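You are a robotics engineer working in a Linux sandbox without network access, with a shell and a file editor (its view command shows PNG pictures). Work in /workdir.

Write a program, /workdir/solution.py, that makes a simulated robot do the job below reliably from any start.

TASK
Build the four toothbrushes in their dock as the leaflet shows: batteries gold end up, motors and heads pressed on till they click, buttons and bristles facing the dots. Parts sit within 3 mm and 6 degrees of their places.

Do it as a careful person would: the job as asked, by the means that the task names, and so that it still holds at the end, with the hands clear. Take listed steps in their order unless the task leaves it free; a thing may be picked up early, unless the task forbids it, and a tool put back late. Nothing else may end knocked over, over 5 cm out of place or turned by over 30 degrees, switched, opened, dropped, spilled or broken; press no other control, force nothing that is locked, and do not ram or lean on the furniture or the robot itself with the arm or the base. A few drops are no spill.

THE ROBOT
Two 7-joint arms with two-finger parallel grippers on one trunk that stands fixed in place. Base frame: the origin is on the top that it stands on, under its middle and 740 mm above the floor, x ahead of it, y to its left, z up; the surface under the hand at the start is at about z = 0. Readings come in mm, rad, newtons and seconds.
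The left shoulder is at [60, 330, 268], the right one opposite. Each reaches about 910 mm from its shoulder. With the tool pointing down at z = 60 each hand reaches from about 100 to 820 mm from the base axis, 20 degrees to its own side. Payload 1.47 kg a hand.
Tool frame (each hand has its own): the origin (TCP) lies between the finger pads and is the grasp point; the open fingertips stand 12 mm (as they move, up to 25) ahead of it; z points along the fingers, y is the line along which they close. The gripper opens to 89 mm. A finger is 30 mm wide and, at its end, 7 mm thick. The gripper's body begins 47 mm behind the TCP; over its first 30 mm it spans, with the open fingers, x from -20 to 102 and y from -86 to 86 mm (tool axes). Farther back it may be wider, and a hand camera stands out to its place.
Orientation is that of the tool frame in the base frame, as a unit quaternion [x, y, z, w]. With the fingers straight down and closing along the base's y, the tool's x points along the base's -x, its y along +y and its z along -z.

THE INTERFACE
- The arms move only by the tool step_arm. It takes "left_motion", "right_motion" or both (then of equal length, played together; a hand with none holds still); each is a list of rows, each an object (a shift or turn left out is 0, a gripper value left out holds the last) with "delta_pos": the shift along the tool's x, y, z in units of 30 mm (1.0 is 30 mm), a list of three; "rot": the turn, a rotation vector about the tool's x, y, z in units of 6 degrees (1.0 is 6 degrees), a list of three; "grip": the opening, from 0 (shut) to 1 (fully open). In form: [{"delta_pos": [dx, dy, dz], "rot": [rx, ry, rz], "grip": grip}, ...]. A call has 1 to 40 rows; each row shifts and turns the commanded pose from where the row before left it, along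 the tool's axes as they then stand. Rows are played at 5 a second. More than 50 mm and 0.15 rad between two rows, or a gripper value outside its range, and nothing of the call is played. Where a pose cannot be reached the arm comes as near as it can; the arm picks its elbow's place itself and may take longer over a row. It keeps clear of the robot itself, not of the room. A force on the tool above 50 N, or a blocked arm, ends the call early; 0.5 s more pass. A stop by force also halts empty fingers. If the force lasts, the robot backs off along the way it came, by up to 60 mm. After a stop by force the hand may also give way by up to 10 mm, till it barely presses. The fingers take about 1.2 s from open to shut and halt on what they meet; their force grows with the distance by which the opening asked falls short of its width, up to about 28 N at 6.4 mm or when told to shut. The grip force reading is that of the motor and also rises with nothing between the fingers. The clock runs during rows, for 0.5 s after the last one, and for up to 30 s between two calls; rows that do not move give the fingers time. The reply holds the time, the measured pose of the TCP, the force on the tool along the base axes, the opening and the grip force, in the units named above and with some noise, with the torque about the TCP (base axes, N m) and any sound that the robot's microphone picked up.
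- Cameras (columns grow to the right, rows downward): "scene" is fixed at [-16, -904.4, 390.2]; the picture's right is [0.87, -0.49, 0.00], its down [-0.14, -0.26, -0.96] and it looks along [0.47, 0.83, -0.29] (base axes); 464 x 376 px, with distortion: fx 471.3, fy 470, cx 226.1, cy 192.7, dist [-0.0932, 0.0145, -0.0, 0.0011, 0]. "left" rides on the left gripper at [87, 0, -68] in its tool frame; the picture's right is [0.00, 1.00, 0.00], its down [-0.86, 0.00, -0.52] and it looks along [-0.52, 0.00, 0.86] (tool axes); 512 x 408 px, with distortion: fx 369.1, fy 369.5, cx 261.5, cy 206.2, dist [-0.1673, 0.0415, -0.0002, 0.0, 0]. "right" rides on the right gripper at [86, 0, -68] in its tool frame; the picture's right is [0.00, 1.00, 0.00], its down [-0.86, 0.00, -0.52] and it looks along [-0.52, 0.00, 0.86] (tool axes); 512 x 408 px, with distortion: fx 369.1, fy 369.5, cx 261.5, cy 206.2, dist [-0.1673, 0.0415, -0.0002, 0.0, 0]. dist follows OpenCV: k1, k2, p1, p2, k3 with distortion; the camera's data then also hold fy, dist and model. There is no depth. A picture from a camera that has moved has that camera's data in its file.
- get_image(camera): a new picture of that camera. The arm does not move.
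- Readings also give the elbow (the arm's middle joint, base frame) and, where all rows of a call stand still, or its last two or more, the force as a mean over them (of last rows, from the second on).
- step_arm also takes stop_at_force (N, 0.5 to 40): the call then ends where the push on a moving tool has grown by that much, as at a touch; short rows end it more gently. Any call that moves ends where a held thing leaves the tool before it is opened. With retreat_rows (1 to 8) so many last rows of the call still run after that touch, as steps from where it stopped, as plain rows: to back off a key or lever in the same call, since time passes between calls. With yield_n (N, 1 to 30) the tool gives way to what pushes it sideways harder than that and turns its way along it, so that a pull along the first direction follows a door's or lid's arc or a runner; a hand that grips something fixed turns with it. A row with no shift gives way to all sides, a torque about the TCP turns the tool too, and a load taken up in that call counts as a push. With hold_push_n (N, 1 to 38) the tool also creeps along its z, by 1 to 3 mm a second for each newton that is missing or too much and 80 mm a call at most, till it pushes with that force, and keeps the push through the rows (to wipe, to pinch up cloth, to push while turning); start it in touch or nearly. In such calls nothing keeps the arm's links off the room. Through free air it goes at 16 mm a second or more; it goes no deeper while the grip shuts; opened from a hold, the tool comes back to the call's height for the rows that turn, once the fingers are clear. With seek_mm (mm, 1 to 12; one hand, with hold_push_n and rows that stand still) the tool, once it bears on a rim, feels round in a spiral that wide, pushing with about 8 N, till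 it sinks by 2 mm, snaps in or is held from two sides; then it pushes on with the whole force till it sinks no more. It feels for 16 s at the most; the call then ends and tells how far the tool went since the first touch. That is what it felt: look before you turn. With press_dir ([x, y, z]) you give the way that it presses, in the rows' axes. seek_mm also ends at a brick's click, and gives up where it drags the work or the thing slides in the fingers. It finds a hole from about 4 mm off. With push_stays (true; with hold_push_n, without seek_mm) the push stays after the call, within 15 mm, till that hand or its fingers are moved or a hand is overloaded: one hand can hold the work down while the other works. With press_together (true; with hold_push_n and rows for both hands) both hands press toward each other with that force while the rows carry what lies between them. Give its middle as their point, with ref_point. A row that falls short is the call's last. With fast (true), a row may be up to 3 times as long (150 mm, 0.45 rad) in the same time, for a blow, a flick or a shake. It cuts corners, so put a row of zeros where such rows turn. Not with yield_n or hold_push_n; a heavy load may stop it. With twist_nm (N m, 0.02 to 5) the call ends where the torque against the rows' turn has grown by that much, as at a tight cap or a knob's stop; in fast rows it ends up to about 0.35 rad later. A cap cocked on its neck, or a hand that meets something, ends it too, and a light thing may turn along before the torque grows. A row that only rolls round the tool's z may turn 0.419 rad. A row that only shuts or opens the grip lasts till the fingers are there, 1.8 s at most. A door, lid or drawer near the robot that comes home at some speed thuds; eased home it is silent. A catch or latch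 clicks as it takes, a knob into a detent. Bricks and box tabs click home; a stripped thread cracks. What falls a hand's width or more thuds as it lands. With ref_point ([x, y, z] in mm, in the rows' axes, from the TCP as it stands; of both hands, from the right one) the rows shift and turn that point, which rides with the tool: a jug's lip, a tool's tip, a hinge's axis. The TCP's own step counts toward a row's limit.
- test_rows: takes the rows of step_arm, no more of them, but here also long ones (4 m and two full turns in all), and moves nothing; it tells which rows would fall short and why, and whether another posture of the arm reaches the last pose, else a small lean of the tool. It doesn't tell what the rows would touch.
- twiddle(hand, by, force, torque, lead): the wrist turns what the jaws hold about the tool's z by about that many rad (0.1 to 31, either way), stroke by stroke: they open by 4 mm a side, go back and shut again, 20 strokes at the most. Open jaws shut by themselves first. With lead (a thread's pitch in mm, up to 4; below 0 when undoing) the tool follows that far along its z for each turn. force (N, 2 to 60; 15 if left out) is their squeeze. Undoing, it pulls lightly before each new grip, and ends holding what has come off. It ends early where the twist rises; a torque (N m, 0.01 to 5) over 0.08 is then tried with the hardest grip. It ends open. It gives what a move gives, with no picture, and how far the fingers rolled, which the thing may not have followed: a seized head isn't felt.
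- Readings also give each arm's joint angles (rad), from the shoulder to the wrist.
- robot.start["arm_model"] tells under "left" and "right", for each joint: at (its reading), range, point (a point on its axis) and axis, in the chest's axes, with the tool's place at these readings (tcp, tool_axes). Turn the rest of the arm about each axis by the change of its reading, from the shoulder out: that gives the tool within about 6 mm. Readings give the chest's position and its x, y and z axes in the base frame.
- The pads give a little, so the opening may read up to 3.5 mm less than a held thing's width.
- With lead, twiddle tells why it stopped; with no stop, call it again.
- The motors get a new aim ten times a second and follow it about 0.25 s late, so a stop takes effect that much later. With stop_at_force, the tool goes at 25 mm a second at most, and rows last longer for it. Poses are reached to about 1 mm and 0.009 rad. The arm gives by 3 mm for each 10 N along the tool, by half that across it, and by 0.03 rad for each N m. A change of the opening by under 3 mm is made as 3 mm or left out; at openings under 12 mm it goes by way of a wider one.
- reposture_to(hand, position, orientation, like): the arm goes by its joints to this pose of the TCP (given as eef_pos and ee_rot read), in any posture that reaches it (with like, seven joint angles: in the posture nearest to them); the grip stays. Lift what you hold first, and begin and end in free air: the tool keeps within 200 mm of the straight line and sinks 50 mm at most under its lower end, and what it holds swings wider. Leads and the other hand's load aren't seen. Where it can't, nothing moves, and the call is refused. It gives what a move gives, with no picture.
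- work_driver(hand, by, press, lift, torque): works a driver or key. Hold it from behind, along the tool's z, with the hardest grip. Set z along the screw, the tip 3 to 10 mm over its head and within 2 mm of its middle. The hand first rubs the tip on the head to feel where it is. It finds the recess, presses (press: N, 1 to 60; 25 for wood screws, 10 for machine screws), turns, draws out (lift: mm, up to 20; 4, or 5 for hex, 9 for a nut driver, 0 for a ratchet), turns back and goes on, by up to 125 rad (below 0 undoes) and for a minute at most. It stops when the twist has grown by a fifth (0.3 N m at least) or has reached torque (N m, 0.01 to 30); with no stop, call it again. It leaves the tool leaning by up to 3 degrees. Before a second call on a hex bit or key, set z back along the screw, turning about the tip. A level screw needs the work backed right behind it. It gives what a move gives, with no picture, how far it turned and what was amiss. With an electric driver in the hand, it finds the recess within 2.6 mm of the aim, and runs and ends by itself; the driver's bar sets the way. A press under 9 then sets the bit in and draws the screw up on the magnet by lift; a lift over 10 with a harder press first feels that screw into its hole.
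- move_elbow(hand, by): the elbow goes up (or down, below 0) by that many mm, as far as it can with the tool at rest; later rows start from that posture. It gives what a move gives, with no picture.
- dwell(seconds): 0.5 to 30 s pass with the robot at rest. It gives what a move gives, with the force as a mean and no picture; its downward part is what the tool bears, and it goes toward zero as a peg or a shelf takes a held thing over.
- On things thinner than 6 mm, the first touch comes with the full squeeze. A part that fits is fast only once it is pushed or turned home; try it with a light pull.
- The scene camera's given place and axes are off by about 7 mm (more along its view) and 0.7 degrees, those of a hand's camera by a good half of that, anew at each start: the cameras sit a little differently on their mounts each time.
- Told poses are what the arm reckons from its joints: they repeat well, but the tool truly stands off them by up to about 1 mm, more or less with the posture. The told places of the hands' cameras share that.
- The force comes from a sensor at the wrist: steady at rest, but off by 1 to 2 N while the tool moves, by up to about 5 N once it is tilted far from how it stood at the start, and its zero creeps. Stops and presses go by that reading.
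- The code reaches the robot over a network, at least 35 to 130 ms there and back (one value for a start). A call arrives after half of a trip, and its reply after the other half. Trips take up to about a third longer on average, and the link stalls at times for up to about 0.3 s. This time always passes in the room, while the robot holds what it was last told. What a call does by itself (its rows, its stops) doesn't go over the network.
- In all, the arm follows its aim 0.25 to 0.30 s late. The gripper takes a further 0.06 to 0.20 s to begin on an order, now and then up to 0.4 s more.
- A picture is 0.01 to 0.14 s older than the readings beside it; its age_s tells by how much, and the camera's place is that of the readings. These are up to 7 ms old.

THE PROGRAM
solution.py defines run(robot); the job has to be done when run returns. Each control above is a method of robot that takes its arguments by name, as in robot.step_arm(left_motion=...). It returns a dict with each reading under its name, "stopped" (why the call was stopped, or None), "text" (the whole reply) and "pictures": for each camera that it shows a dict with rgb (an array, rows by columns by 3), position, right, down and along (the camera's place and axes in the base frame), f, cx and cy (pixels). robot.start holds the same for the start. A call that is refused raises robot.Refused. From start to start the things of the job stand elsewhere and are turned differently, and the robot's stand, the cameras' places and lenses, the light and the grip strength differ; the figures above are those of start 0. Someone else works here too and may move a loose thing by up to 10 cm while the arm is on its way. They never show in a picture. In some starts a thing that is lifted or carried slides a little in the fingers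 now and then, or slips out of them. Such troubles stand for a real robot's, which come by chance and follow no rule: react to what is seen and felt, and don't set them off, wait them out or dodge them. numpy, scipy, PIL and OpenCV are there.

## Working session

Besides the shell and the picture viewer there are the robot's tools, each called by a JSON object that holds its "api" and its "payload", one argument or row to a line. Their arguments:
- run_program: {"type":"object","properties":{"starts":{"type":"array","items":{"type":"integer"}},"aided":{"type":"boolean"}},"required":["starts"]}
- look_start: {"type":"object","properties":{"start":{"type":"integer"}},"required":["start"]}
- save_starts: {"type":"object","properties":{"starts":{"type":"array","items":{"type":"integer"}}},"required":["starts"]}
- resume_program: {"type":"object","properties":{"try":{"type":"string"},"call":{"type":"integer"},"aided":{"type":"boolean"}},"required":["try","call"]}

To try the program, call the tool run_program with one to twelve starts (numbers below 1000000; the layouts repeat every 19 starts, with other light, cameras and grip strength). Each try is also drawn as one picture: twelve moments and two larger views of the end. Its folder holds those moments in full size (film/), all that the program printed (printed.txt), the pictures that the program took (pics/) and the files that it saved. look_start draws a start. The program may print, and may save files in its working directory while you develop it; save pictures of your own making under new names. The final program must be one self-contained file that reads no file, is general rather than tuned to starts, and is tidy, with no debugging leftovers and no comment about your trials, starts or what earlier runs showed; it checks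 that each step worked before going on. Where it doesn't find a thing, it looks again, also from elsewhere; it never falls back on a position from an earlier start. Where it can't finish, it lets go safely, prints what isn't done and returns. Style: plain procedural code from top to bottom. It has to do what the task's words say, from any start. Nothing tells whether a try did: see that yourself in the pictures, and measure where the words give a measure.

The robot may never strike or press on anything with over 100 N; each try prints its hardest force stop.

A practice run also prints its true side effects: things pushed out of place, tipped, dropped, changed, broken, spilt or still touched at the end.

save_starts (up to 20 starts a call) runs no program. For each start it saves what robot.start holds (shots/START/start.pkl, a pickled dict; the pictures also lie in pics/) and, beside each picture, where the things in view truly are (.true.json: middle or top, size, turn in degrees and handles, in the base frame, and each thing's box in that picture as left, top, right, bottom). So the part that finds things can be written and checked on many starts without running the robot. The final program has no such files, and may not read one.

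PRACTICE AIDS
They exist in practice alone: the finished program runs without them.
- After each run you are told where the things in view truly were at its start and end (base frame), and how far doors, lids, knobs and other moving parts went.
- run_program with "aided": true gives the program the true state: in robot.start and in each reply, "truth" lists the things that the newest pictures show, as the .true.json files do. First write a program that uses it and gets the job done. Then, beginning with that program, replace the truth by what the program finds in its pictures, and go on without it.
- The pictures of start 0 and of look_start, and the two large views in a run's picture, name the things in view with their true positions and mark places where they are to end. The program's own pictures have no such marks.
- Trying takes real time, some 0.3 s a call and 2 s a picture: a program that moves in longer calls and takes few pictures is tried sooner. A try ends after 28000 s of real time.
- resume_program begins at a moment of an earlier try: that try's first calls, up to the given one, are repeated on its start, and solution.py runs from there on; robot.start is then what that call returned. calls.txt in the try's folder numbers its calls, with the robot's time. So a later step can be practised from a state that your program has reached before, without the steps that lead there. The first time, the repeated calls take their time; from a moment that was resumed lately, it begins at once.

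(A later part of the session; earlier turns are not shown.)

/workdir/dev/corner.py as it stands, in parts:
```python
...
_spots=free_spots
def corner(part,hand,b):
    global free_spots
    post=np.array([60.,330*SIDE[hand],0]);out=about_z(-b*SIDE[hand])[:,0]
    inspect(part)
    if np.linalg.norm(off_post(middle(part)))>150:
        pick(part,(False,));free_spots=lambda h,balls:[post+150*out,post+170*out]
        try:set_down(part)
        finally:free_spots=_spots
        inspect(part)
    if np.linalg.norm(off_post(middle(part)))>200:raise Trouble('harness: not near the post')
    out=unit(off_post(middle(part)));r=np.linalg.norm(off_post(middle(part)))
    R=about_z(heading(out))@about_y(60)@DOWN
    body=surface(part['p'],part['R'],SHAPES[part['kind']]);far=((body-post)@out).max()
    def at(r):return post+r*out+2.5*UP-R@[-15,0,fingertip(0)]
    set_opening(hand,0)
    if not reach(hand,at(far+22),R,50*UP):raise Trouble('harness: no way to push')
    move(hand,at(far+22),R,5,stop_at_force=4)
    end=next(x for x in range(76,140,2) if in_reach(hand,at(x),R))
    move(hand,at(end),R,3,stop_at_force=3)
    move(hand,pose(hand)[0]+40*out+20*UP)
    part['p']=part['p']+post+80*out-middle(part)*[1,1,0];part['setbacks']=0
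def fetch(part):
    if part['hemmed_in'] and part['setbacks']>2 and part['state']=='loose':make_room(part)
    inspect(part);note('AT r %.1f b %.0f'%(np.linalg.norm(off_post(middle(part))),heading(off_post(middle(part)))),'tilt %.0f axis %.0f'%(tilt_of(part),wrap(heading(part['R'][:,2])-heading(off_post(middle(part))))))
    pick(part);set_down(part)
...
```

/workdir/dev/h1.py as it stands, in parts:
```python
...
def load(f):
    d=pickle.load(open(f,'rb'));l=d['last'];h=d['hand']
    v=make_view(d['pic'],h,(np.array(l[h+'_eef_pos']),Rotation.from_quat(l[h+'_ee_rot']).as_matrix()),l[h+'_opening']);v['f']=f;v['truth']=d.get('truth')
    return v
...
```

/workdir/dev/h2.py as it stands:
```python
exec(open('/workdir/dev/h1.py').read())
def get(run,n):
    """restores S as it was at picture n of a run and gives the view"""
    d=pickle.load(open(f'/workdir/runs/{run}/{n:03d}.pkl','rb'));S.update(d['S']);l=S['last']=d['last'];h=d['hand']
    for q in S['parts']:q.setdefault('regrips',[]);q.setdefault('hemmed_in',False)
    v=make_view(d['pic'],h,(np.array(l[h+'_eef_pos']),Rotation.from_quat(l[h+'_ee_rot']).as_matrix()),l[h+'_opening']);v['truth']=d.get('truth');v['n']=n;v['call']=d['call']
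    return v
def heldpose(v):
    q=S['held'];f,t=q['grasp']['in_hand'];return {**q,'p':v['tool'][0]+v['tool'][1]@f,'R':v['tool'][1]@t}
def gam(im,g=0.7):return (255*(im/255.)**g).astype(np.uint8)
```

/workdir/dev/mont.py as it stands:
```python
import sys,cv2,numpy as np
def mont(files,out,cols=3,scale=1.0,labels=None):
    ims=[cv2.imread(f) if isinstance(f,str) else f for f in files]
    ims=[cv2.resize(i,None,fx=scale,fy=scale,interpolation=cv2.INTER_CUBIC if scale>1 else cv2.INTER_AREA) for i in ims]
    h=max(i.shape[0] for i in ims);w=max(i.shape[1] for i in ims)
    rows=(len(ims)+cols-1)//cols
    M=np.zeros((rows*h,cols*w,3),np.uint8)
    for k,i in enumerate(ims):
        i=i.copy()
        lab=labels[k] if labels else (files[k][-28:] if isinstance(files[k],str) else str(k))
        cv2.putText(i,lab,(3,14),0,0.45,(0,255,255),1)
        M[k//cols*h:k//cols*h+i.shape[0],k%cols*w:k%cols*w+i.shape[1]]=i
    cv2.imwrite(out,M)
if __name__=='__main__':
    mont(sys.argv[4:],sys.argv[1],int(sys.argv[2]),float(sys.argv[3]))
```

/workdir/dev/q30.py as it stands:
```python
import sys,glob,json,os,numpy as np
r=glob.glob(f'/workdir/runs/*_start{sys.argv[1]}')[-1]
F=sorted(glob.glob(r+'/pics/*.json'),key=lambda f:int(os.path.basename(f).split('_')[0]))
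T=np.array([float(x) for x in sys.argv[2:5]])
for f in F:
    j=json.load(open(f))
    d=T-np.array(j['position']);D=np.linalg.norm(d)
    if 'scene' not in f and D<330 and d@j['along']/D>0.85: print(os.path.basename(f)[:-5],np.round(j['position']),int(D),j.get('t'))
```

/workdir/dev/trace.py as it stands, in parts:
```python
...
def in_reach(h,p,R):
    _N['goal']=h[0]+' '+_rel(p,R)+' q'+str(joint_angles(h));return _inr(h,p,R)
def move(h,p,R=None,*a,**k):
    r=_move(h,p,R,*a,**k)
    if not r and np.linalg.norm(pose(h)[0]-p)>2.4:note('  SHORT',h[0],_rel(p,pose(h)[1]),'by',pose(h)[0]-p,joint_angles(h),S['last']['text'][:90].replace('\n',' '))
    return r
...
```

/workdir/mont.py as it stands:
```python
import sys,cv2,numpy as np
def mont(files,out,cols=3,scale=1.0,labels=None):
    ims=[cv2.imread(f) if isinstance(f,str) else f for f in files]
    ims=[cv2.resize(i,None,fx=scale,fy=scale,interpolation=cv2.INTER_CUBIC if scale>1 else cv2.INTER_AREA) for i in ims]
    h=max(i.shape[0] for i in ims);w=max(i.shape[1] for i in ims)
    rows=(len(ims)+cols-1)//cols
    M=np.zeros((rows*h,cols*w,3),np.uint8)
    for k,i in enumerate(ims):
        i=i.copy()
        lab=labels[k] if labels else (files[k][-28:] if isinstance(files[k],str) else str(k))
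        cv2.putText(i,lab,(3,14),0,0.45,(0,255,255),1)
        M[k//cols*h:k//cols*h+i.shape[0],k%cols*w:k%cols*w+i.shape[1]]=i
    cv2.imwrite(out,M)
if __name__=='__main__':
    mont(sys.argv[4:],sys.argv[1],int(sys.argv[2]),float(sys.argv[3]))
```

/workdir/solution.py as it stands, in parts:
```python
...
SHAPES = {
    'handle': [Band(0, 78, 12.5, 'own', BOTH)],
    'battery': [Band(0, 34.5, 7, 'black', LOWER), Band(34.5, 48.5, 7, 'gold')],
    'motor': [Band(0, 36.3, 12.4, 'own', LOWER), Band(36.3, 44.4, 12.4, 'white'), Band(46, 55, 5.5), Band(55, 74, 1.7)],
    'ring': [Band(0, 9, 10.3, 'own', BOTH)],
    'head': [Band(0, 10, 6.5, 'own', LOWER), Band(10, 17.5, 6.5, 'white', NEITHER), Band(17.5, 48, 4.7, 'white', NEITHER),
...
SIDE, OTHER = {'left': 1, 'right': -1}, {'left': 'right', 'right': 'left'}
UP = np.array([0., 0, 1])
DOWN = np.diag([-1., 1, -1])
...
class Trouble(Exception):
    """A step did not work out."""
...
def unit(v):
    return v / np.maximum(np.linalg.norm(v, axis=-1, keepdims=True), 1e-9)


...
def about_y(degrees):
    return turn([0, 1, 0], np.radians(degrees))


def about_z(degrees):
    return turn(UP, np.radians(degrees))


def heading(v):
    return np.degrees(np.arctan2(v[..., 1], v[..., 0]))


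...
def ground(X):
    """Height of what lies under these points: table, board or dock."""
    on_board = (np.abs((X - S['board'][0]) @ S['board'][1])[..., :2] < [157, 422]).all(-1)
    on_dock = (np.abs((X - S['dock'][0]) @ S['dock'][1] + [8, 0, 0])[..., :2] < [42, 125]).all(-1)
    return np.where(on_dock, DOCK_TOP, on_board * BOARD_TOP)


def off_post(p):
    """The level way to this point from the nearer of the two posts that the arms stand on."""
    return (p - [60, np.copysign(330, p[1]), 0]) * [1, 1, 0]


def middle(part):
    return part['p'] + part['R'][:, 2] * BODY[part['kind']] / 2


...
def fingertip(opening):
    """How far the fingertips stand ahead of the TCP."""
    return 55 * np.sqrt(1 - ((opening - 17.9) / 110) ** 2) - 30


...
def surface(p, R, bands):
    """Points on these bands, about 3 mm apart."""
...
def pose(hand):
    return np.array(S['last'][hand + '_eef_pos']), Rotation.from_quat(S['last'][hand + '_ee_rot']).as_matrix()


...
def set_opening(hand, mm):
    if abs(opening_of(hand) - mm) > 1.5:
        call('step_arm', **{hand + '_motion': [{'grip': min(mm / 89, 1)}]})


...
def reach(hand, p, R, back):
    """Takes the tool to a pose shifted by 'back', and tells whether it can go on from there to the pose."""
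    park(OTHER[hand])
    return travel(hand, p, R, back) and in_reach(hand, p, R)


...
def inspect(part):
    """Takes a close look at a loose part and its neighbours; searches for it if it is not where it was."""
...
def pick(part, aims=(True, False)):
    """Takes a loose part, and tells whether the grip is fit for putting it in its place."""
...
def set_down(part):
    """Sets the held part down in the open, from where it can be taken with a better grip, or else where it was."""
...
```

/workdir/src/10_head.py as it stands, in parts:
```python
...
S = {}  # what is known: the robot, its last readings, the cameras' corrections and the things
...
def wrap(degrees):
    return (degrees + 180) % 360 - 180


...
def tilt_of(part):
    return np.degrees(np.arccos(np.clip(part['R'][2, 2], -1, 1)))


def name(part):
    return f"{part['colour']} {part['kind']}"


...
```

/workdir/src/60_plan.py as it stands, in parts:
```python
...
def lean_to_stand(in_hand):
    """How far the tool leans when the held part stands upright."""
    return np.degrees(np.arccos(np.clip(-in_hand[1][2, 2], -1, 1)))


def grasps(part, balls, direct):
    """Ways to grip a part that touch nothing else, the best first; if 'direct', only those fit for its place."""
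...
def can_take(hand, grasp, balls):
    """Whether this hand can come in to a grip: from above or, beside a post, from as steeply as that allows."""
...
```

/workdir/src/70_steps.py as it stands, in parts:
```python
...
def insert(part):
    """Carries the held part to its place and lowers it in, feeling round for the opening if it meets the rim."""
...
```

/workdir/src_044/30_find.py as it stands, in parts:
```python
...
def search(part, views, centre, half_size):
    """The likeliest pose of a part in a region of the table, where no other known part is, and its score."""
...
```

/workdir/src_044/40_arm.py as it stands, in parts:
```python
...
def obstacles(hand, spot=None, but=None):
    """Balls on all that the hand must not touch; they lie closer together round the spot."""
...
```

```bash
cd /workdir && python3 - <<'E'
s=open('dev/corner.py').read()
i=s.index('def corner');j=s.index('def fetch')
s=s[:i]+'''def corner(part,hand,b):
    global free_spots
    post=np.array([60.,330*SIDE[hand],0]);out=about_z(-b*SIDE[hand])[:,0]
    inspect(part)
    if np.linalg.norm(off_post(middle(part)))>150:
        pick(part,(False,));free_spots=lambda h,balls:[post+r*out for r in range(150,260,15)]
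        try:set_down(part)
        finally:free_spots=_spots
        inspect(part)
    if ground(middle(part))>0:raise Trouble('harness: not near the post')
    out=unit(off_post(middle(part)));r=np.linalg.norm(off_post(middle(part)))
    R=about_z(heading(out))@about_y(60)@DOWN
    body=surface(part['p'],part['R'],SHAPES[part['kind']]);far=((body-post)@out).max()
    op=9 if part['kind']=='ring' else 18
    def at(r):return post+r*out+2.5*UP-R@[-15,0,fingertip(op)]
    set_opening(hand,op)
    if not reach(hand,at(far+22),R,50*UP):raise Trouble('harness: no way to push')
    move(hand,at(far+22),R,5,stop_at_force=4)
    move(hand,at(max(110,min(far,far-r+90))),R,5,stop_at_force=4)
    end=next((x for x in range(76,140,2) if in_reach(hand,at(x),R)),None)
    if end:move(hand,at(end),R,3,stop_at_force=3)
    move(hand,pose(hand)[0]+40*out+20*UP)
    part['p']=part['p']+post+80*out-middle(part)*[1,1,0];part['setbacks']=0
'''+s[j:]
open('dev/corner.py','w').write(s)
E
cat src/*.py dev/trace.py dev/corner.py > solution.py; cat >> solution.py <<'E'
_JOBS={(280,20):[('green ring','right',74),('red ring','right',100),('purple ring','right',70),('battery0','left',80),('teal motor','right',80)],
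(330,20):[('red ring','right',80),('pink motor','right',75),('battery1','left',70),('blue head','right',75),('teal handle','left',75)],
(330,-30):[('battery2','left',85),('red ring','right',65),('orange motor','right',70),('pink head','right',70),('pink handle','left',70)]}
E
python3 -m py_compile solution.py && echo ok
```

```text
ok
```

{"api": "run_program", "payload": {
  "starts": [227,225,226],
  "aided": true
}}

```text
start 227: the program ran to its end; ended at 611 s after 354 calls; force stops 0; side effects: none; picture: runs/049_start227/film.png
truly, at the start (base frame, mm): blue brush handle middle [297.0, 353.0, 51.0], turned -24.0 degrees; toothbrush battery middle [247.0, 216.0, 37.0], turned -32.0 degrees; yellow name ring middle [259.0, -390.0, 17.0], turned -118.0 degrees; pink brush handle middle [377.0, 44.0, 51.0], turned -73.0 degrees; toothbrush battery middle [128.0, 206.0, 7.0], turned -89.0 degrees; green name ring middle [81.0, -256.0, 5.0], turned 146.0 degrees; orange brush handle middle [388.0, 492.0, 12.0], turned 176.0 degrees; toothbrush battery middle [126.0, 257.0, 7.0], turned 88.0 degrees; purple name ring middle [258.0, -222.0, 17.0], turned -94.0 degrees; teal brush handle middle [409.0, 250.0, 51.0], turned 104.0 degrees; toothbrush battery middle [267.0, 396.0, 37.0], turned -90.0 degrees; red name ring middle [42.0, -121.0, 5.0], turned -88.0 degrees; blue brush motor middle [495.0, -213.0, 13.0], turned 15.0 degrees; blue brush head middle [310.0, -294.0, 50.0], turned -90.0 degrees; pink brush motor middle [456.0, -361.0, 24.0], turned 168.0 degrees; pink brush head middle [310.0, -170.0, 50.0], turned -90.0 degrees
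truly, at the end (base frame, mm): blue brush handle middle [297.0, 353.0, 51.0], turned -24.0 degrees; toothbrush battery middle [247.0, 216.0, 37.0], turned -32.0 degrees; pink brush handle middle [377.0, 44.0, 51.0], turned -73.0 degrees; toothbrush battery middle [128.0, 206.0, 7.0], turned -89.0 degrees; green name ring middle [81.0, -256.0, 5.0], turned 146.0 degrees; orange brush handle middle [388.0, 492.0, 12.0], turned 176.0 degrees; toothbrush battery middle [126.0, 257.0, 7.0], turned 88.0 degrees; teal brush handle middle [409.0, 250.0, 51.0], turned 104.0 degrees; toothbrush battery middle [97.0, 125.0, 25.0], turned 75.0 degrees; blue brush motor middle [495.0, -213.0, 13.0], turned 28.0 degrees; blue brush head middle [310.0, -294.0, 50.0], turned -90.0 degrees; pink brush motor middle [456.0, -361.0, 24.0], turned 168.0 degrees; pink brush head middle [310.0, -170.0, 50.0], turned -90.0 degrees; orange brush motor middle [468.0, -158.0, 24.0], turned 150.0 degrees; orange brush head middle [310.0, -356.0, 50.0], turned -90.0 degrees; teal brush motor middle [105.0, -114.0, 12.0], turned 135.0 degrees
Setback: harness: no way to push
Setback: harness: no way to push
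Setback: harness: not near the post
Setback: harness: no way to push
Setback: harness: no way to push
All four toothbrushes are built.

start 225: the program ran to its end; ended at 1486 s after 799 calls; force stops 0; side effects: none; picture: runs/049_start225/film.png
truly, at the start (base frame, mm): blue brush handle middle [326.0, 177.0, 51.0], turned 64.0 degrees; toothbrush battery middle [182.0, 203.0, 25.0], turned 157.0 degrees; yellow name ring middle [197.0, -308.0, 10.0], turned -76.0 degrees; pink brush handle middle [494.0, 103.0, 51.0], turned -154.0 degrees; toothbrush battery middle [225.0, 241.0, 37.0], turned -67.0 degrees; green name ring middle [264.0, -388.0, 17.0], turned -112.0 degrees; orange brush handle middle [509.0, 411.0, 51.0], turned -175.0 degrees; toothbrush battery middle [274.0, 219.0, 37.0], turned -150.0 degrees; teal brush handle middle [381.0, 365.0, 51.0], turned 71.0 degrees; toothbrush battery middle [317.0, 396.0, 37.0], turned -90.0 degrees; red name ring middle [245.0, -196.0, 17.0], turned -126.0 degrees; blue brush motor middle [534.0, -236.0, 12.0], turned -4.0 degrees; blue brush head middle [360.0, -294.0, 50.0], turned -90.0 degrees; pink brush motor middle [453.0, -304.0, 25.0], turned -112.0 degrees; pink brush head middle [360.0, -170.0, 50.0], turned -90.0 degrees; orange brush motor middle [466.0, -94.0, 25.0], turned 29.0 degrees
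truly, at the end (base frame, mm): blue brush handle middle [326.0, 177.0, 51.0], turned 64.0 degrees; toothbrush battery middle [182.0, 203.0, 25.0], turned 157.0 degrees; yellow name ring middle [197.0, -308.0, 10.0], turned -76.0 degrees; pink brush handle middle [494.0, 103.0, 51.0], turned -154.0 degrees; toothbrush battery middle [225.0, 241.0, 37.0], turned -67.0 degrees; green name ring middle [264.0, -388.0, 17.0], turned -112.0 degrees; orange brush handle middle [509.0, 411.0, 51.0], turned -175.0 degrees; toothbrush battery middle [274.0, 219.0, 37.0], turned -150.0 degrees; teal brush handle middle [418.0, 179.0, 51.0], turned -108.0 degrees; toothbrush battery middle [127.0, 210.0, 7.0], turned 166.0 degrees; red name ring middle [440.0, -200.0, 17.0], turned -123.0 degrees; blue brush motor middle [534.0, -236.0, 12.0], turned -4.0 degrees; blue brush head middle [521.0, -461.0, 8.0], turned 90.0 degrees; pink brush motor middle [443.0, 0.0, 49.0], turned 98.0 degrees; pink brush head middle [360.0, -170.0, 50.0], turned -90.0 degrees; orange brush motor middle [465.0, -92.0, 24.0], turned 117.0 degrees
RESULT red ring 80 setbacks 0
RESULT pink motor 75 setbacks 0
Setback: harness: not near the post
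RESULT blue head 75 setbacks 0
RESULT teal handle 75 setbacks 0
All four toothbrushes are built.

start 226: the program ran to its end; ended at 1354 s after 765 calls; force stops 0; side effects: none; picture: runs/049_start226/film.png
truly, at the start (base frame, mm): blue brush handle middle [371.0, 229.0, 51.0], turned 141.0 degrees; toothbrush battery middle [175.0, -97.0, 7.0], turned 90.0 degrees; pink brush handle middle [495.0, 118.0, 51.0], turned 60.0 degrees; toothbrush battery middle [298.0, 160.0, 37.0], turned 143.0 degrees; orange brush handle middle [500.0, 227.0, 51.0], turned 141.0 degrees; toothbrush battery middle [317.0, 284.0, 37.0], turned -90.0 degrees; teal brush handle middle [435.0, 378.0, 51.0], turned 128.0 degrees; toothbrush battery middle [245.0, 185.0, 37.0], turned 96.0 degrees; red name ring middle [249.0, -103.0, 17.0], turned 144.0 degrees; blue brush motor middle [459.0, -157.0, 24.0], turned 87.0 degrees; blue brush head middle [360.0, -344.0, 50.0], turned -90.0 degrees; pink brush motor middle [408.0, -437.0, 24.0], turned 28.0 degrees; pink brush head middle [360.0, -220.0, 50.0], turned -90.0 degrees; orange brush motor middle [470.0, -93.0, 24.0], turned 101.0 degrees; orange brush head middle [360.0, -406.0, 50.0], turned -90.0 degrees; teal brush motor middle [623.0, -424.0, 12.0], turned -20.0 degrees
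truly, at the end (base frame, mm): blue brush handle middle [371.0, 229.0, 51.0], turned 141.0 degrees; toothbrush battery middle [179.0, -116.0, 7.0], turned 128.0 degrees; pink brush handle middle [403.0, 150.0, 51.0], turned -50.0 degrees; toothbrush battery middle [65.0, 193.0, 7.0], turned -161.0 degrees; orange brush handle middle [500.0, 227.0, 51.0], turned 141.0 degrees; toothbrush battery middle [317.0, 284.0, 37.0], turned -90.0 degrees; teal brush handle middle [435.0, 378.0, 51.0], turned 128.0 degrees; toothbrush battery middle [245.0, 185.0, 37.0], turned 96.0 degrees; blue brush motor middle [459.0, -157.0, 24.0], turned 87.0 degrees; blue brush head middle [360.0, -344.0, 50.0], turned -90.0 degrees; pink brush motor middle [408.0, -437.0, 24.0], turned 28.0 degrees; pink brush head middle [482.0, -62.0, 18.0], turned -83.0 degrees; orange brush motor middle [85.0, -256.0, 12.0], turned -125.0 degrees; orange brush head middle [360.0, -406.0, 50.0], turned -90.0 degrees; teal brush motor middle [623.0, -424.0, 12.0], turned -20.0 degrees; teal brush head middle [360.0, -282.0, 50.0], turned -90.0 degrees
Setback: harness: no way to push
Setback: the fingers missed the red ring
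Setback: there is no way to grip the orange motor
Setback: there is no way to grip the orange motor
Setback: there is no way to grip the orange motor
Setback: there is no way to grip the orange motor
Setback: there is no way to grip the orange motor
Setback: there is no way to grip the orange motor
Setback: there is no way to grip the orange motor
Setback: there is no way to grip the orange motor
RESULT orange motor 70 setbacks 8
RESULT pink head 70 setbacks 0
RESULT pink handle 70 setbacks 0
All four toothbrushes are built.
```

```bash
cd /workdir; grep -E "AT r|RESULT|TROUBLE pick|drag_out|pick |stop|TEST" runs/049_start226/log.txt | cut -c1-200; echo; grep -E "AT r|RESULT|TROUBLE pick|drag_out|pick |TEST" runs/049_start225/log.txt | cut -c1-200
```

```text
[127|28] pick gold battery (False) -> False left in_hand [ 9.5  0.  41.1] axis [-14.8   0.  -55.3] cost 0.5 R(yaw 0.0 pitch -15.0) op 14.1
[138|29]    stop [74.8, 164.1, 42.0] [-0.9, -0.4, 1.1]  []
[199|36]  TROUBLE pick the fingers missed the red ring
[223|40] pick orange motor (False) -> False right in_hand [43.  -0.  15.3] axis [-57.3   0.   -1.2] cost 1.8 R(yaw 11.2 pitch 0.0) op 24.3
[233|41]    stop [126.9, -125.2, 26.6] [-0.5, 0.1, 0.6]  []
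[266|44] TEST r p[  91.3 -245.5   28. ] r 90 yaw 0 pitch 60 q[ 0.   0.9  1.1  2.4 -0.6  1.6 -2.5]  row 3 (row 3: the robot's body; short by 6.0 mm and 0.0 rad; no clear post. from here; it does with t
[267|44] TEST r p[  92.  -243.6   28. ] r 92 yaw 0 pitch 60 q[ 0.   0.9  1.1  2.4 -0.6  1.6 -2.5]  row 3 (row 3: the robot's body; short by 4.0 mm and 0.0 rad; no clear post. from here; it does with t
[269|44]   stop [97.5, -227.6, 29.1] [-0.4, 0.5, 0.4]  []
[299|48] AT r 74.5 b 60 tilt 89 axis 84
[304|48]  TROUBLE pick there is no way to grip the orange motor
[328|52] AT r 74.6 b 60 tilt 88 axis 83
[331|52]  TROUBLE pick there is no way to grip the orange motor
[355|56] AT r 74.5 b 60 tilt 89 axis 84
[358|56]  TROUBLE pick there is no way to grip the orange motor
[358|56]  > drag_out orange motor
[382|60] AT r 74.8 b 60 tilt 89 axis 84
[386|60]  TROUBLE pick there is no way to grip the orange motor
[386|60]  > drag_out orange motor
[410|64] AT r 74.5 b 60 tilt 89 axis 84
[413|64]  TROUBLE pick there is no way to grip the orange motor
[413|64]  > drag_out orange motor
[437|68] AT r 74.7 b 60 tilt 89 axis 83
[441|68]  TROUBLE pick there is no way to grip the orange motor
[441|68]  > drag_out orange motor
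[465|72] AT r 74.8 b 60 tilt 88 axis 84
[468|72]  TROUBLE pick there is no way to grip the orange motor
[468|72]  > drag_out orange motor
[492|76] AT r 74.7 b 60 tilt 88 axis 84
[495|76]  TROUBLE pick there is no way to grip the orange motor
[495|76] RESULT orange motor 70 setbacks 8
[520|80] pick pink head (False) -> False right in_hand [ 0.   0.  53.2] axis [  0.    0.  -57.3] cost 0.4 R(yaw -0.2 pitch 0.0) op 11.7
[529|81]    stop [132.6, -132.5, 53.4] [-0.3, 0.4, 0.6]  []
[552|84]   stop [116.8, -180.0, 26.9] [-0.2, 0.4, -0.3]  []
[553|84] TEST r p[  91.6 -245.6   28. ] r 90 yaw 0 pitch 60 q[ 0.   0.9  1.1  2.4 -0.5  1.6 -2.5]  row 3 (row 3: the robot's body; short by 6.0 mm and 0.0 rad; no clear post. from here; it does with t
[554|84] TEST r p[  92.3 -243.7   28. ] r 92 yaw 0 pitch 60 q[ 0.   0.9  1.1  2.4 -0.5  1.6 -2.5]  row 3 (row 3: the robot's body; short by 4.0 mm and 0.0 rad; no clear post. from here; it does with t
[556|84]   stop [114.6, -185.1, 27.4] [-0.3, 0.4, -0.2]  []
[606|92] AT r 96.9 b 68 tilt 91 axis 5
[629|93] pick pink head -> False right in_hand [-40.    4.   51.5] axis [ 50.1   0.  -27.9] cost 8.1 R(yaw -106.1 pitch -30.0) op 14.4
[641|94] RESULT pink head 70 setbacks 0
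[670|98] pick pink handle (False) -> False left in_hand [ 0.   0.  54.2] axis [  0.    0.  -57.3] cost 0.5 R(yaw 0.0 pitch 0.0) op 24.9
[679|99]    stop [132.4, 132.5, 54.1] [-0.8, -0.6, 1.1]  []
[702|102] TEST l p[ 90.8 245.3  28. ] r 90 yaw 0 pitch 60 q[-0.   0.8  1.1  2.5 -0.6  1.5 -2.5]  row 2 (row 2: the robot's body; short by 5.0 mm and 0.0 rad; no clear post. from here; it does with the
[703|102] TEST l p[ 91.5 243.4  28. ] r 92 yaw 0 pitch 60 q[-0.   0.8  1.1  2.5 -0.6  1.5 -2.5]  row 2 (row 2: the robot's body; short by 4.0 mm and 0.0 rad; no clear post. from here; it does with the
[705|102]   stop [100.1, 220.7, 27.9] [-1.2, -1.7, -0.3]  []
[736|106] AT r 81.9 b -70 tilt 0 axis 70
[750|107] pick pink handle -> True left in_hand [21.6  0.  68.7] axis [-28.6   0.  -49.6] cost 5.8 R(yaw 105.0 pitch -30.0) op 24.9
[762|108] RESULT pink handle 70 setbacks 0

[129|29] pick red ring (False) -> False right in_hand [ 0.   0.  26.7] axis [  0.    0.  -57.3] cost 0.7 R(yaw 0.0 pitch 0.0) op 20.4
[198|37] AT r 93.7 b 80 tilt 0 axis -80
[215|38] pick red ring -> True right in_hand [14.4  0.  28.1] axis [-28.6   0.  -49.6] cost 4.7 R(yaw -90.0 pitch -30.0) op 20.8
[228|39] RESULT red ring 80 setbacks 0
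[253|43] pick pink motor (False) -> False right in_hand [-16.9  -0.   52.1] axis [ 39.9  -0.  -41.1] cost 9.6 R(yaw 71.2 pitch -45.0) op 24.4
[296|47] TEST r p[  84.5 -243.2   28. ] r 90 yaw 0 pitch 60 q[ 0.1  0.7  1.1  2.5 -0.5  1.5 -2.6]  row 2 (row 2: the robot's body; short by 5.0 mm and 0.0 rad; no clear post. from here; it does with t
[297|47] TEST r p[  85.  -241.3   28. ] r 92 yaw 0 pitch 60 q[ 0.1  0.7  1.1  2.5 -0.5  1.5 -2.6]  row 2 (row 2: the robot's body; short by 4.0 mm and 0.0 rad; no clear post. from here; it does with t
[328|51] AT r 79.4 b 74 tilt 0 axis -74
[343|52] pick pink motor -> True right in_hand [11.2  0.  52.8] axis [-28.6   0.  -49.6] cost 7.8 R(yaw -90.0 pitch -30.0) op 24.8
[355|53] RESULT pink motor 75 setbacks 0
[383|57] pick gold battery (False) -> False left in_hand [-9.5  0.  45.1] axis [ 14.8   0.  -55.3] cost 0.6 R(yaw 0.0 pitch 15.0) op 14.0
[561|97] pick blue head (False) -> False right in_hand [ 0.  0. 54.] axis [  0.    0.  -57.3] cost 0.4 R(yaw 0.7 pitch 0.0) op 11.6
[593|101] TEST r p[  83.5 -243.    28. ] r 90 yaw 0 pitch 60 q[ 0.1  0.8  1.1  2.5 -0.5  1.5 -2.5]  row 2 (row 2: the robot's body; short by 3.0 mm and 0.0 rad; no clear post. from here; it does with 
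[642|107] AT r 163.3 b 74 tilt 94 axis 174
[662|108] pick blue head -> False right in_hand [-8.3  0.  20.9] axis [56.2  0.  11.4] cost 3.5 R(yaw 68.2 pitch 7.5) op 12.8
[673|109] RESULT blue head 75 setbacks 0
[698|113] pick teal handle (False) -> False left in_hand [ 0.   0.  54.9] axis [  0.    0.  -57.3] cost 0.5 R(yaw 0.0 pitch 0.0) op 24.8
[732|117] TEST l p[ 82.8 242.8  28. ] r 90 yaw 0 pitch 60 q[ 0.1  0.7  1.1  2.5 -0.5  1.5 -2.6]  row 2 (row 2: the robot's body; short by 5.0 mm and 0.0 rad; no clear post. from here; it does with the
[765|121] AT r 79.7 b -75 tilt 0 axis 75
[784|122] pick teal handle -> False left in_hand [18.6  0.8 46.6] axis [-40.5   0.  -40.5] cost 8.7 R(yaw 90.0 pitch -45.0) op 24.8
[796|123] RESULT teal handle 75 setbacks 0
```

```bash
cd /workdir && grep -n -B12 -A6 "fingers missed" runs/049_start226/log.txt | cut -c1-200 | head -40; python3 dev/q30.py 225 197 -308 10 | head -3; ls -d runs/*_start225; python3 - <<'E'
import glob,json,os,numpy as np
r='/workdir/runs/045_start225'
F=sorted(glob.glob(r+'/pics/*.json'),key=lambda f:int(os.path.basename(f).split('_')[0]))
for f in F:
    j=json.load(open(f));n=int(os.path.basename(f).split('_')[0])
    if 'scene' in f or not 900<n<1420:continue
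    p=np.array(j['position']);a=np.array(j['along']);x=p+a*(p[2]-15)/-a[2]
    print(os.path.basename(f)[:-5],p.round().astype(int),end='; ')
E
```

```text
11-[127|28] > set_down gold battery
12-[129|29]  fit_held gold battery view -> None d [-0.  -0.2 -0. ] foot [ 9.5  0.  41.1] T[-0.  -0.3  0.2] tilt 0 yaw 144.0 vs 0
13-[138|29]    stop [74.8, 164.1, 42.0] [-0.9, -0.4, 1.1]  []
14-[140|29]  let_go gold battery loose -> None [ 73.8 165.1  -0.2] tilt 0.1
15-[140|29] > inspect gold battery
16-[162|32]  refine gold battery (view,view,view) -> None score 0.30 mid [ 74.8 163.5  24.3] tilt 0 head 0 T[-0.8  1.5 -0. ] tilt 0 yaw -82.0
17-[163|32] > recover gold battery
18-[163|32] > inspect red ring
19-[185|35]  refine red ring (view,view,view) -> None score 0.66 mid [ 249.5 -103.6   16.4] tilt 0 head 0 T[-0.5  0.6  0.6] tilt 0 yaw 144.0
20-[193|36]  refine red ring (view) 1 -> None score 0.66 mid [ 249.4 -103.3   16.4] tilt 0 head 0 T[-0.4  0.3  0.6] tilt 0 yaw 144.0
21-[193|36]  shows red ring (view) -> 0.57 
22-[197|36]  close_on right 20.60 -> False 0.0
23:[199|36]  TROUBLE pick the fingers missed the red ring
24-[199|36] > recover red ring
25-[199|36] > inspect orange motor
26-[212|39]  refine orange motor (view,view,view) -> None score 0.66 mid [456.1 -95.8  23.6] tilt 89 head 11 T[0.2 0.1 0.1] tilt 90 yaw 101.0
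27-[219|40]  refine orange motor (view) 1 -> None score 0.66 mid [456.1 -95.3  23.4] tilt 89 head 11 T[ 0.2 -0.4  0.3] tilt 90 yaw 101.0
28-[219|40]  shows orange motor (view) -> 0.54 
29-[222|40]  close_on right 25 -> True 24.3
132_right [ 300. -104.  184.] 287 None
230_right [107. -72. 126.] 277 None
243_right [  76. -107.   92.] 248 None
runs/045_start225
runs/048_start225
runs/049_start225
905_right [ 437 -108  194]; 917_right [210 -10 153]; 923_right [210 -10 130]; 934_right [190 -10 253]; 946_right [245 -10 220]; 956_right [244 -11 220]; 962_right [244 -11 220]; 972_right [244 -10 220]; 979_right [244 -11 220]; 990_right [244 -11 220]; 999_right [ 413 -293  191]; 1002_right [ 626 -333  192]; 1005_right [ 500 -420  192]; 1015_right [ 539 -316  195]; 1046_right [209 -71 156]; 1053_right [209 -70 132]; 1065_right [190 -70 253]; 1076_right [245 -70 219]; 1086_right [243 -71 220]; 1092_right [244 -71 219]; 1098_right [244 -70 221]; 1110_right [245 -70 220]; 1121_right [ 304 -292  178]; 1127_right [ 252 -216  178]; 1133_right [ 279 -381  177]; 1137_right [ 376 -280  134]; 1149_right [ 296 -292  117]; 1159_right [ 296 -289  117]; 1176_right [440 -32 190]; 1180_right [ 442 -248  190]; 1183_right [ 332 -141  190]; 1193_right [ 353 -141  156]; 1203_right [ 353 -141  156]; 1219_right [440 -32 194]; 1222_right [ 442 -248  194]; 1225_right [ 332 -140  195]; 1236_right [ 354 -134  155]; 1242_right [ 354 -135  156]; 1258_right [441 -35 196]; 1261_right [ 440 -250  196]; 1264_right [ 333 -142  195]; 1274_right [442 -45 156]; 1283_right [441 -46 155]; 1299_right [ 332 -141  195]; 1302_right [ 549 -141  195]; 1305_right [ 440 -249  196]; 1312_right [ 365 -118  156]; 1326_right [ 340 -141  184]; 1332_right [503 -48 183]; 1335_right [ 504 -235  184]; 1338_right [ 277 -208  184]; 1341_right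 [ 439 -114  184]; 1344_right [ 440 -301  184]; 1352_right [ 481 -207  158]; 1362_right [235 109 304]; 1369_right [234 110 279]; 1381_right [190 109 313]; 1388_right [ 172 -444  184]; 1391_right [ 319 -296  184]; 1394_right [ 320 -483  184]; 1402_right [ 191 -389  178]; 1416_right [257  50 325]; 
```

```bash
cd /workdir && cat > dev/q31.py <<'E'
import sys,glob,json,cv2,numpy as np
sys.path.insert(0,'/workdir/dev')
from mont import mont
r=sys.argv[1];ims=[];L=[]
for n in sys.argv[2:]:
    f=glob.glob(f'/workdir/runs/{r}/pics/{n}_[lr]*.png')[0];im=cv2.imread(f)
    im=(255*(im/255.)**0.8).astype(np.uint8)[70:350,130:390];ims.append(im);L.append(n)
mont(ims,'/workdir/v/a.png',6,1.0,L)
E
python3 dev/q31.py 045_start225 1121 1127 1133 1137 1149 1159 1176 1183 1193 1203 1219 1225 1236 1242 1258 1264 1274 1283 1299 1305 1312 1326 1341 1352
```

```text
(no output)
```

View /workdir/v/a.png

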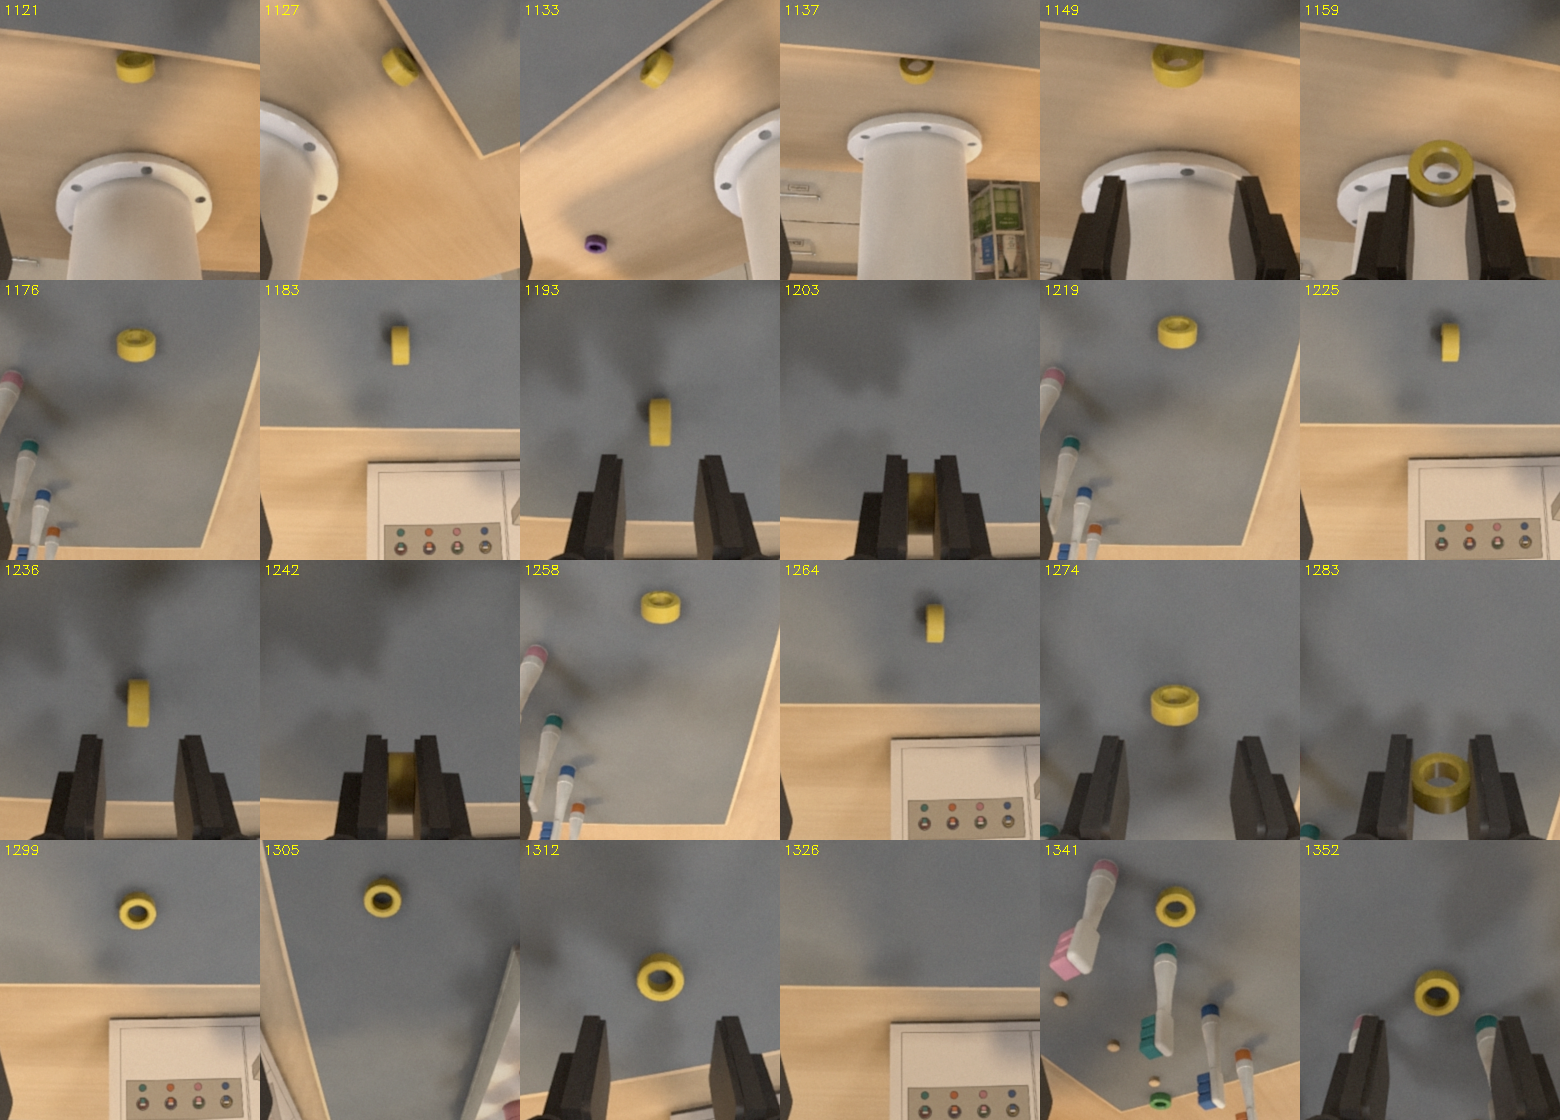

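```bash
cd /workdir && cat > dev/g23.py <<'E'
exec(open('/workdir/dev/h2.py').read())
v=get('049_start225',28)
for o in S['parts']:o.setdefault('setbacks',0)
hand='right'
q=[q for q in S['parts'] if name(q)=='yellow ring'][0];print(middle(q),q['R'][:,2])
for c,b in ((middle(q),heading(q['R'][:,2])),([440,-140,22.3],90),([440,-140,22.3],0),([560,-140,10.3],40)):
    R=about_z(b)@about_y(90);c=np.array(c,float)
    q.update(p=c-R[:,2]*4.5,R=R,state='loose',hemmed_in=False,setbacks=0)
    balls=obstacles(hand,middle(q));around=obstacles(hand,None,q)
    for direct in (True,False):
        G=grasps(q,balls,direct);print(c,b,direct,len(G));n=0
        for g in G:
            if not can_take(hand,g,balls):continue
            f,t=g['in_hand'];R=g['R'];s=''
            r=next((dock_poses if direct else rest_poses)(hand,q,g,around),None)
            if r:
                tl=tilt_of({'R':r[1]@t});m=r[0]+r[1]@(f+t[:,2]*4.5);tl=min(tl,180-tl)
                s='tilt %.0f drop %.1f'%(tl,m[2]-ground(m)-4.5*np.cos(np.radians(tl))-10.3*np.sin(np.radians(tl)))
            print('    cost %.1f w %.0f yaw %.0f pitch %.0f lean %.0f'%(g['cost'],g['width'],wrap(heading(R[:,1])-90-b),np.degrees(np.arcsin(R[2,0])),lean_to_stand(g['in_hand'])),'mid',f+t[:,2]*4.5,s)
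            n+=1
            if n>(1 if direct else 4):break
E
export OMP_NUM_THREADS=1 OPENBLAS_NUM_THREADS=1; time python3 dev/g23.py; grep -n -A32 "^def fit_held" src/30_find.py
```

```text
[ 196.54 -308.72   10.96] [-0.98 -0.09  0.19]
[ 196.54 -308.72   10.96] -174.5780713156671 True 0
[ 196.54 -308.72   10.96] -174.5780713156671 False 7
    cost 4.3 w 21 yaw 0 pitch -22 lean 112 mid [14.    0.   15.98] 
    cost 5.6 w 21 yaw -180 pitch 30 lean 120 mid [-10.     0.    21.98] tilt 22 drop 10.4
    cost 7.6 w 21 yaw -180 pitch 38 lean 128 mid [-12.     0.    23.98] tilt 14 drop 11.2
[ 440.  -140.    22.3] 90 True 0
[ 440.  -140.    22.3] 90 False 27
    cost 0.3 w 21 yaw 0 pitch 0 lean 90 mid [ 0.   -0.   15.98] tilt 52 drop 6.2
    cost 0.3 w 21 yaw -180 pitch 0 lean 90 mid [ 0.    0.   15.98] tilt 52 drop 6.2
    cost 0.4 w 21 yaw 0 pitch -7 lean 97 mid [ 0.   -0.   17.98] tilt 44 drop 5.0
    cost 0.4 w 21 yaw 0 pitch 7 lean 82 mid [-0.   -0.   17.98] tilt 44 drop 5.0
    cost 0.4 w 21 yaw -180 pitch -7 lean 82 mid [ 0.    0.   17.98] tilt 44 drop 5.0
[ 440.  -140.    22.3] 0 True 0
[ 440.  -140.    22.3] 0 False 28
    cost 0.6 w 9 yaw -90 pitch 0 lean 90 mid [ 0.    0.   16.32] tilt 52 drop 7.1
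    cost 0.6 w 9 yaw 90 pitch 0 lean 90 mid [ 0.    0.   16.32] tilt 52 drop 7.1
    cost 0.7 w 9 yaw 90 pitch -7 lean 90 mid [-1.67  0.   18.3 ] tilt 52 drop 5.6
    cost 0.7 w 9 yaw -90 pitch 7 lean 90 mid [ 1.67 -0.   18.3 ] tilt 52 drop 5.6
    cost 0.8 w 9 yaw -90 pitch -7 lean 90 mid [ 0.33  0.   18.3 ] tilt 52 drop 5.6
[ 560.  -140.    10.3] 40 True 0
[ 560.  -140.    10.3] 40 False 0
313:def fit_held(part, view):
314-    """Finds how the held part sits in the fingers, where it may have slid down and tipped since it was last seen."""
315-    (tool_p, tool_R), grasp = view['tool'], part['grasp']
316-    bands, mask = SHAPES[part['kind']] + BORES.get(part['kind'], []), open_to_view(view, fingers=False)
317-
318-    def slid(x):
319-        tip = about_y(x[:, 3])
320-        return pads + tip @ (foot - pads) + x[:, :3], tip @ turned
321-
322-    def score(x):
323-        feet, frames = slid(x)
324-        p, R = tool_p + feet @ tool_R.T, tool_R @ frames
325-        size = np.linalg.norm(x * [1, 0, 1, 0.6], axis=1)
326-        along_sight = (unit(x[:, :3] * [1, 0, 1]) @ unit(EYE - pads)) ** 8 * np.where(x[:, 3] * sag < 10, 1, 0.3)
327-        doubt = 0.006 * size + (0.08 + 0.3 * along_sight) * (size > 1.4) + np.where(x[:, 3] * sag > 0, 0.1, 0.2) * (x[:, 3] != 0)
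328-        return (on_edges(bands, p, R, view, mask) + 0.5 * likeness(part['kind'], part['colour'], p, R, [view], [mask], 1)
329-                + 0.4 * painted(part, p, R, view) - doubt)
330-
331-    foot, turned = grasp['in_hand']
332-    spine = foot + np.arange(BODY[part['kind']])[:, None] * turned[:, 2]
333-    pads = spine[np.linalg.norm(spine - (fingertip(grasp['width']) - 10) * UP, axis=1).argmin()]
334-    lever = np.cross(spine.mean(0) - pads, grasp['down'])[1]
335-    sag = np.sign(lever) * (abs(lever) > 4)  # the way in which its weight tips it
336-    downs = unit(np.linspace(grasp['down'], -tool_R[2], 13) * [1, 0, 1])
337-    upright = np.abs(downs @ turned[:, 2]).min() > 0.97
338-    slides = np.unique((np.arange(0, 20, 0.5)[:, None, None] * downs).round().reshape(-1, 3), axis=0)
339-    tips = [0] if upright else [tip for tip in range(-33, 34, 3) if abs(tip) < 19 or tip * sag > 0 and abs(lever) > 9]
340-    starts = np.array([[*slide, tip] for slide in slides for tip in tips if np.linalg.norm(slide) >= abs(tip) // 8])
341-    x = np.array([rows[score(rows).argmax()] for rows in starts + np.arange(-1.6, 1.7, 0.8)[:, None, None] * [0, 1, 0, 0]])
342-    x = (np.r_[x, np.zeros((1, 4))] * [1, 0, 1, 1] + np.arange(-2, 2.1, 0.25)[:, None, None] * [0, 1, 0, 0]).reshape(-1, 4)
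343-    best = x[score(x).argmax()]
344-    if np.linalg.norm(best[[0, 2, 3]]) > 1.5:
345-        grasp['in_hand'] = tuple(one[0] for one in slid(best[None] * [1, 0.5, 1, 1]))
real	0m7.261s
user	0m7.091s
sys	0m0.112s
```

```bash
cd /workdir && python3 - <<'E'
import glob,re
for f in sorted(glob.glob('runs/0[2-4]*/log.txt')):
    L=open(f).read().split('\n')
    for i,l in enumerate(L):
        m=re.search(r'let_go (\w+ ring) loose -> None \[(.*)\] tilt ([\d.]+)',l)
        if not m:continue
        t=float(m.group(3));t=min(t,180-t)
        if t<4:continue
        pk=next((x for x in L[i::-1] if ' pick '+m.group(1) in x),'')
        nx=next((x for x in L[i:i+14] if 'refine '+m.group(1) in x),'')
        a=re.search(r'in_hand \[(.*?)\] axis \[(.*?)\].*op ([\d.]+)',pk);b=re.search(r'mid \[(.*?)\] tilt (\d+)',nx)
        print(f[5:-8],'at',' '.join(m.group(2).split()),'tilt %.0f'%t,'| foot',' '.join(a.group(1).split()) if a else '','op',a.group(3) if a else '','->',(' '.join(b.group(1).split()),b.group(2)) if b else '?')
E
```

```text
021_start71 at 438.1 -149.8 26.3 tilt 44 | foot -7.5 -0. 20.5 op 19.2 -> ('448.6 -151.2 16.5', '0')
021_start73 at 441.9 -156.4 28.5 tilt 30 | foot 9.8 0. 24.5 op 19.2 -> ('442.6 -149.4 16.4', '0')
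032_start86 at 392. -160.9 30.3 tilt 28 | foot 14.3 -0. 18.5 op 19.6 -> ('391.9 -160.7 16.4', '0')
033_start94 at 393.8 -120.9 15.9 tilt 22 | foot -14.9 0. 28.1 op 19.9 -> ('389.7 -121.7 16.5', '0')
034_start113 at 394.9 -139.9 15.3 tilt 22 | foot -15.3 0. 25.9 op 20.8 -> ('394.4 -139.4 16.4', '0')
036_start115 at 441.6 -152.1 14.3 tilt 17 | foot 15.7 0. 24.4 op 19.5 -> ('441.4 -151.5 16.4', '0')
036_start115 at 441.5 145.6 29.2 tilt 52 | foot 0.4 -4.5 19.6 op 8.8 -> ('438.4 141.9 21.6', '90')
036_start115 at 442.4 153.4 31.3 tilt 52 | foot -4.5 0. 16.1 op 19.2 -> ('442.1 139.9 16.4', '0')
040_start123 at 402.3 152.4 21.4 tilt 52 | foot -7.9 4.5 22.3 op 8.7 -> ('402.3 141.5 21.7', '92')
040_start123 at 398.2 149.4 30. tilt 50 | foot 4.5 0. 17.6 op 19.5 -> ('408.8 150.2 16.4', '0')
040_start125 at 393.5 -150.2 13.2 tilt 7 | foot -15.3 -0. 27.3 op 19.6 -> ('393.9 -150. 16.4', '0')
042_start127 at 439.8 -153. 15.5 tilt 18 | foot 15.8 0. 25.7 op 19.5 -> ('439.3 -152.5 16.4', '0')
042_start128 at 442. -150.6 17.1 tilt 26 | foot -17.9 -0. 19.5 op 19.2 -> ('442.8 -150.8 16.4', '0')
042_start128 at 437.7 -150.4 25.6 tilt 51 | foot -9.5 -0. 22.6 op 19.2 -> ('448.2 -150.7 16.4', '0')
042_start130 at 440. -154.6 18.8 tilt 49 | foot 17.2 -4.5 28.4 op 9.0 -> ('439.5 -148.3 16.4', '0')
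```

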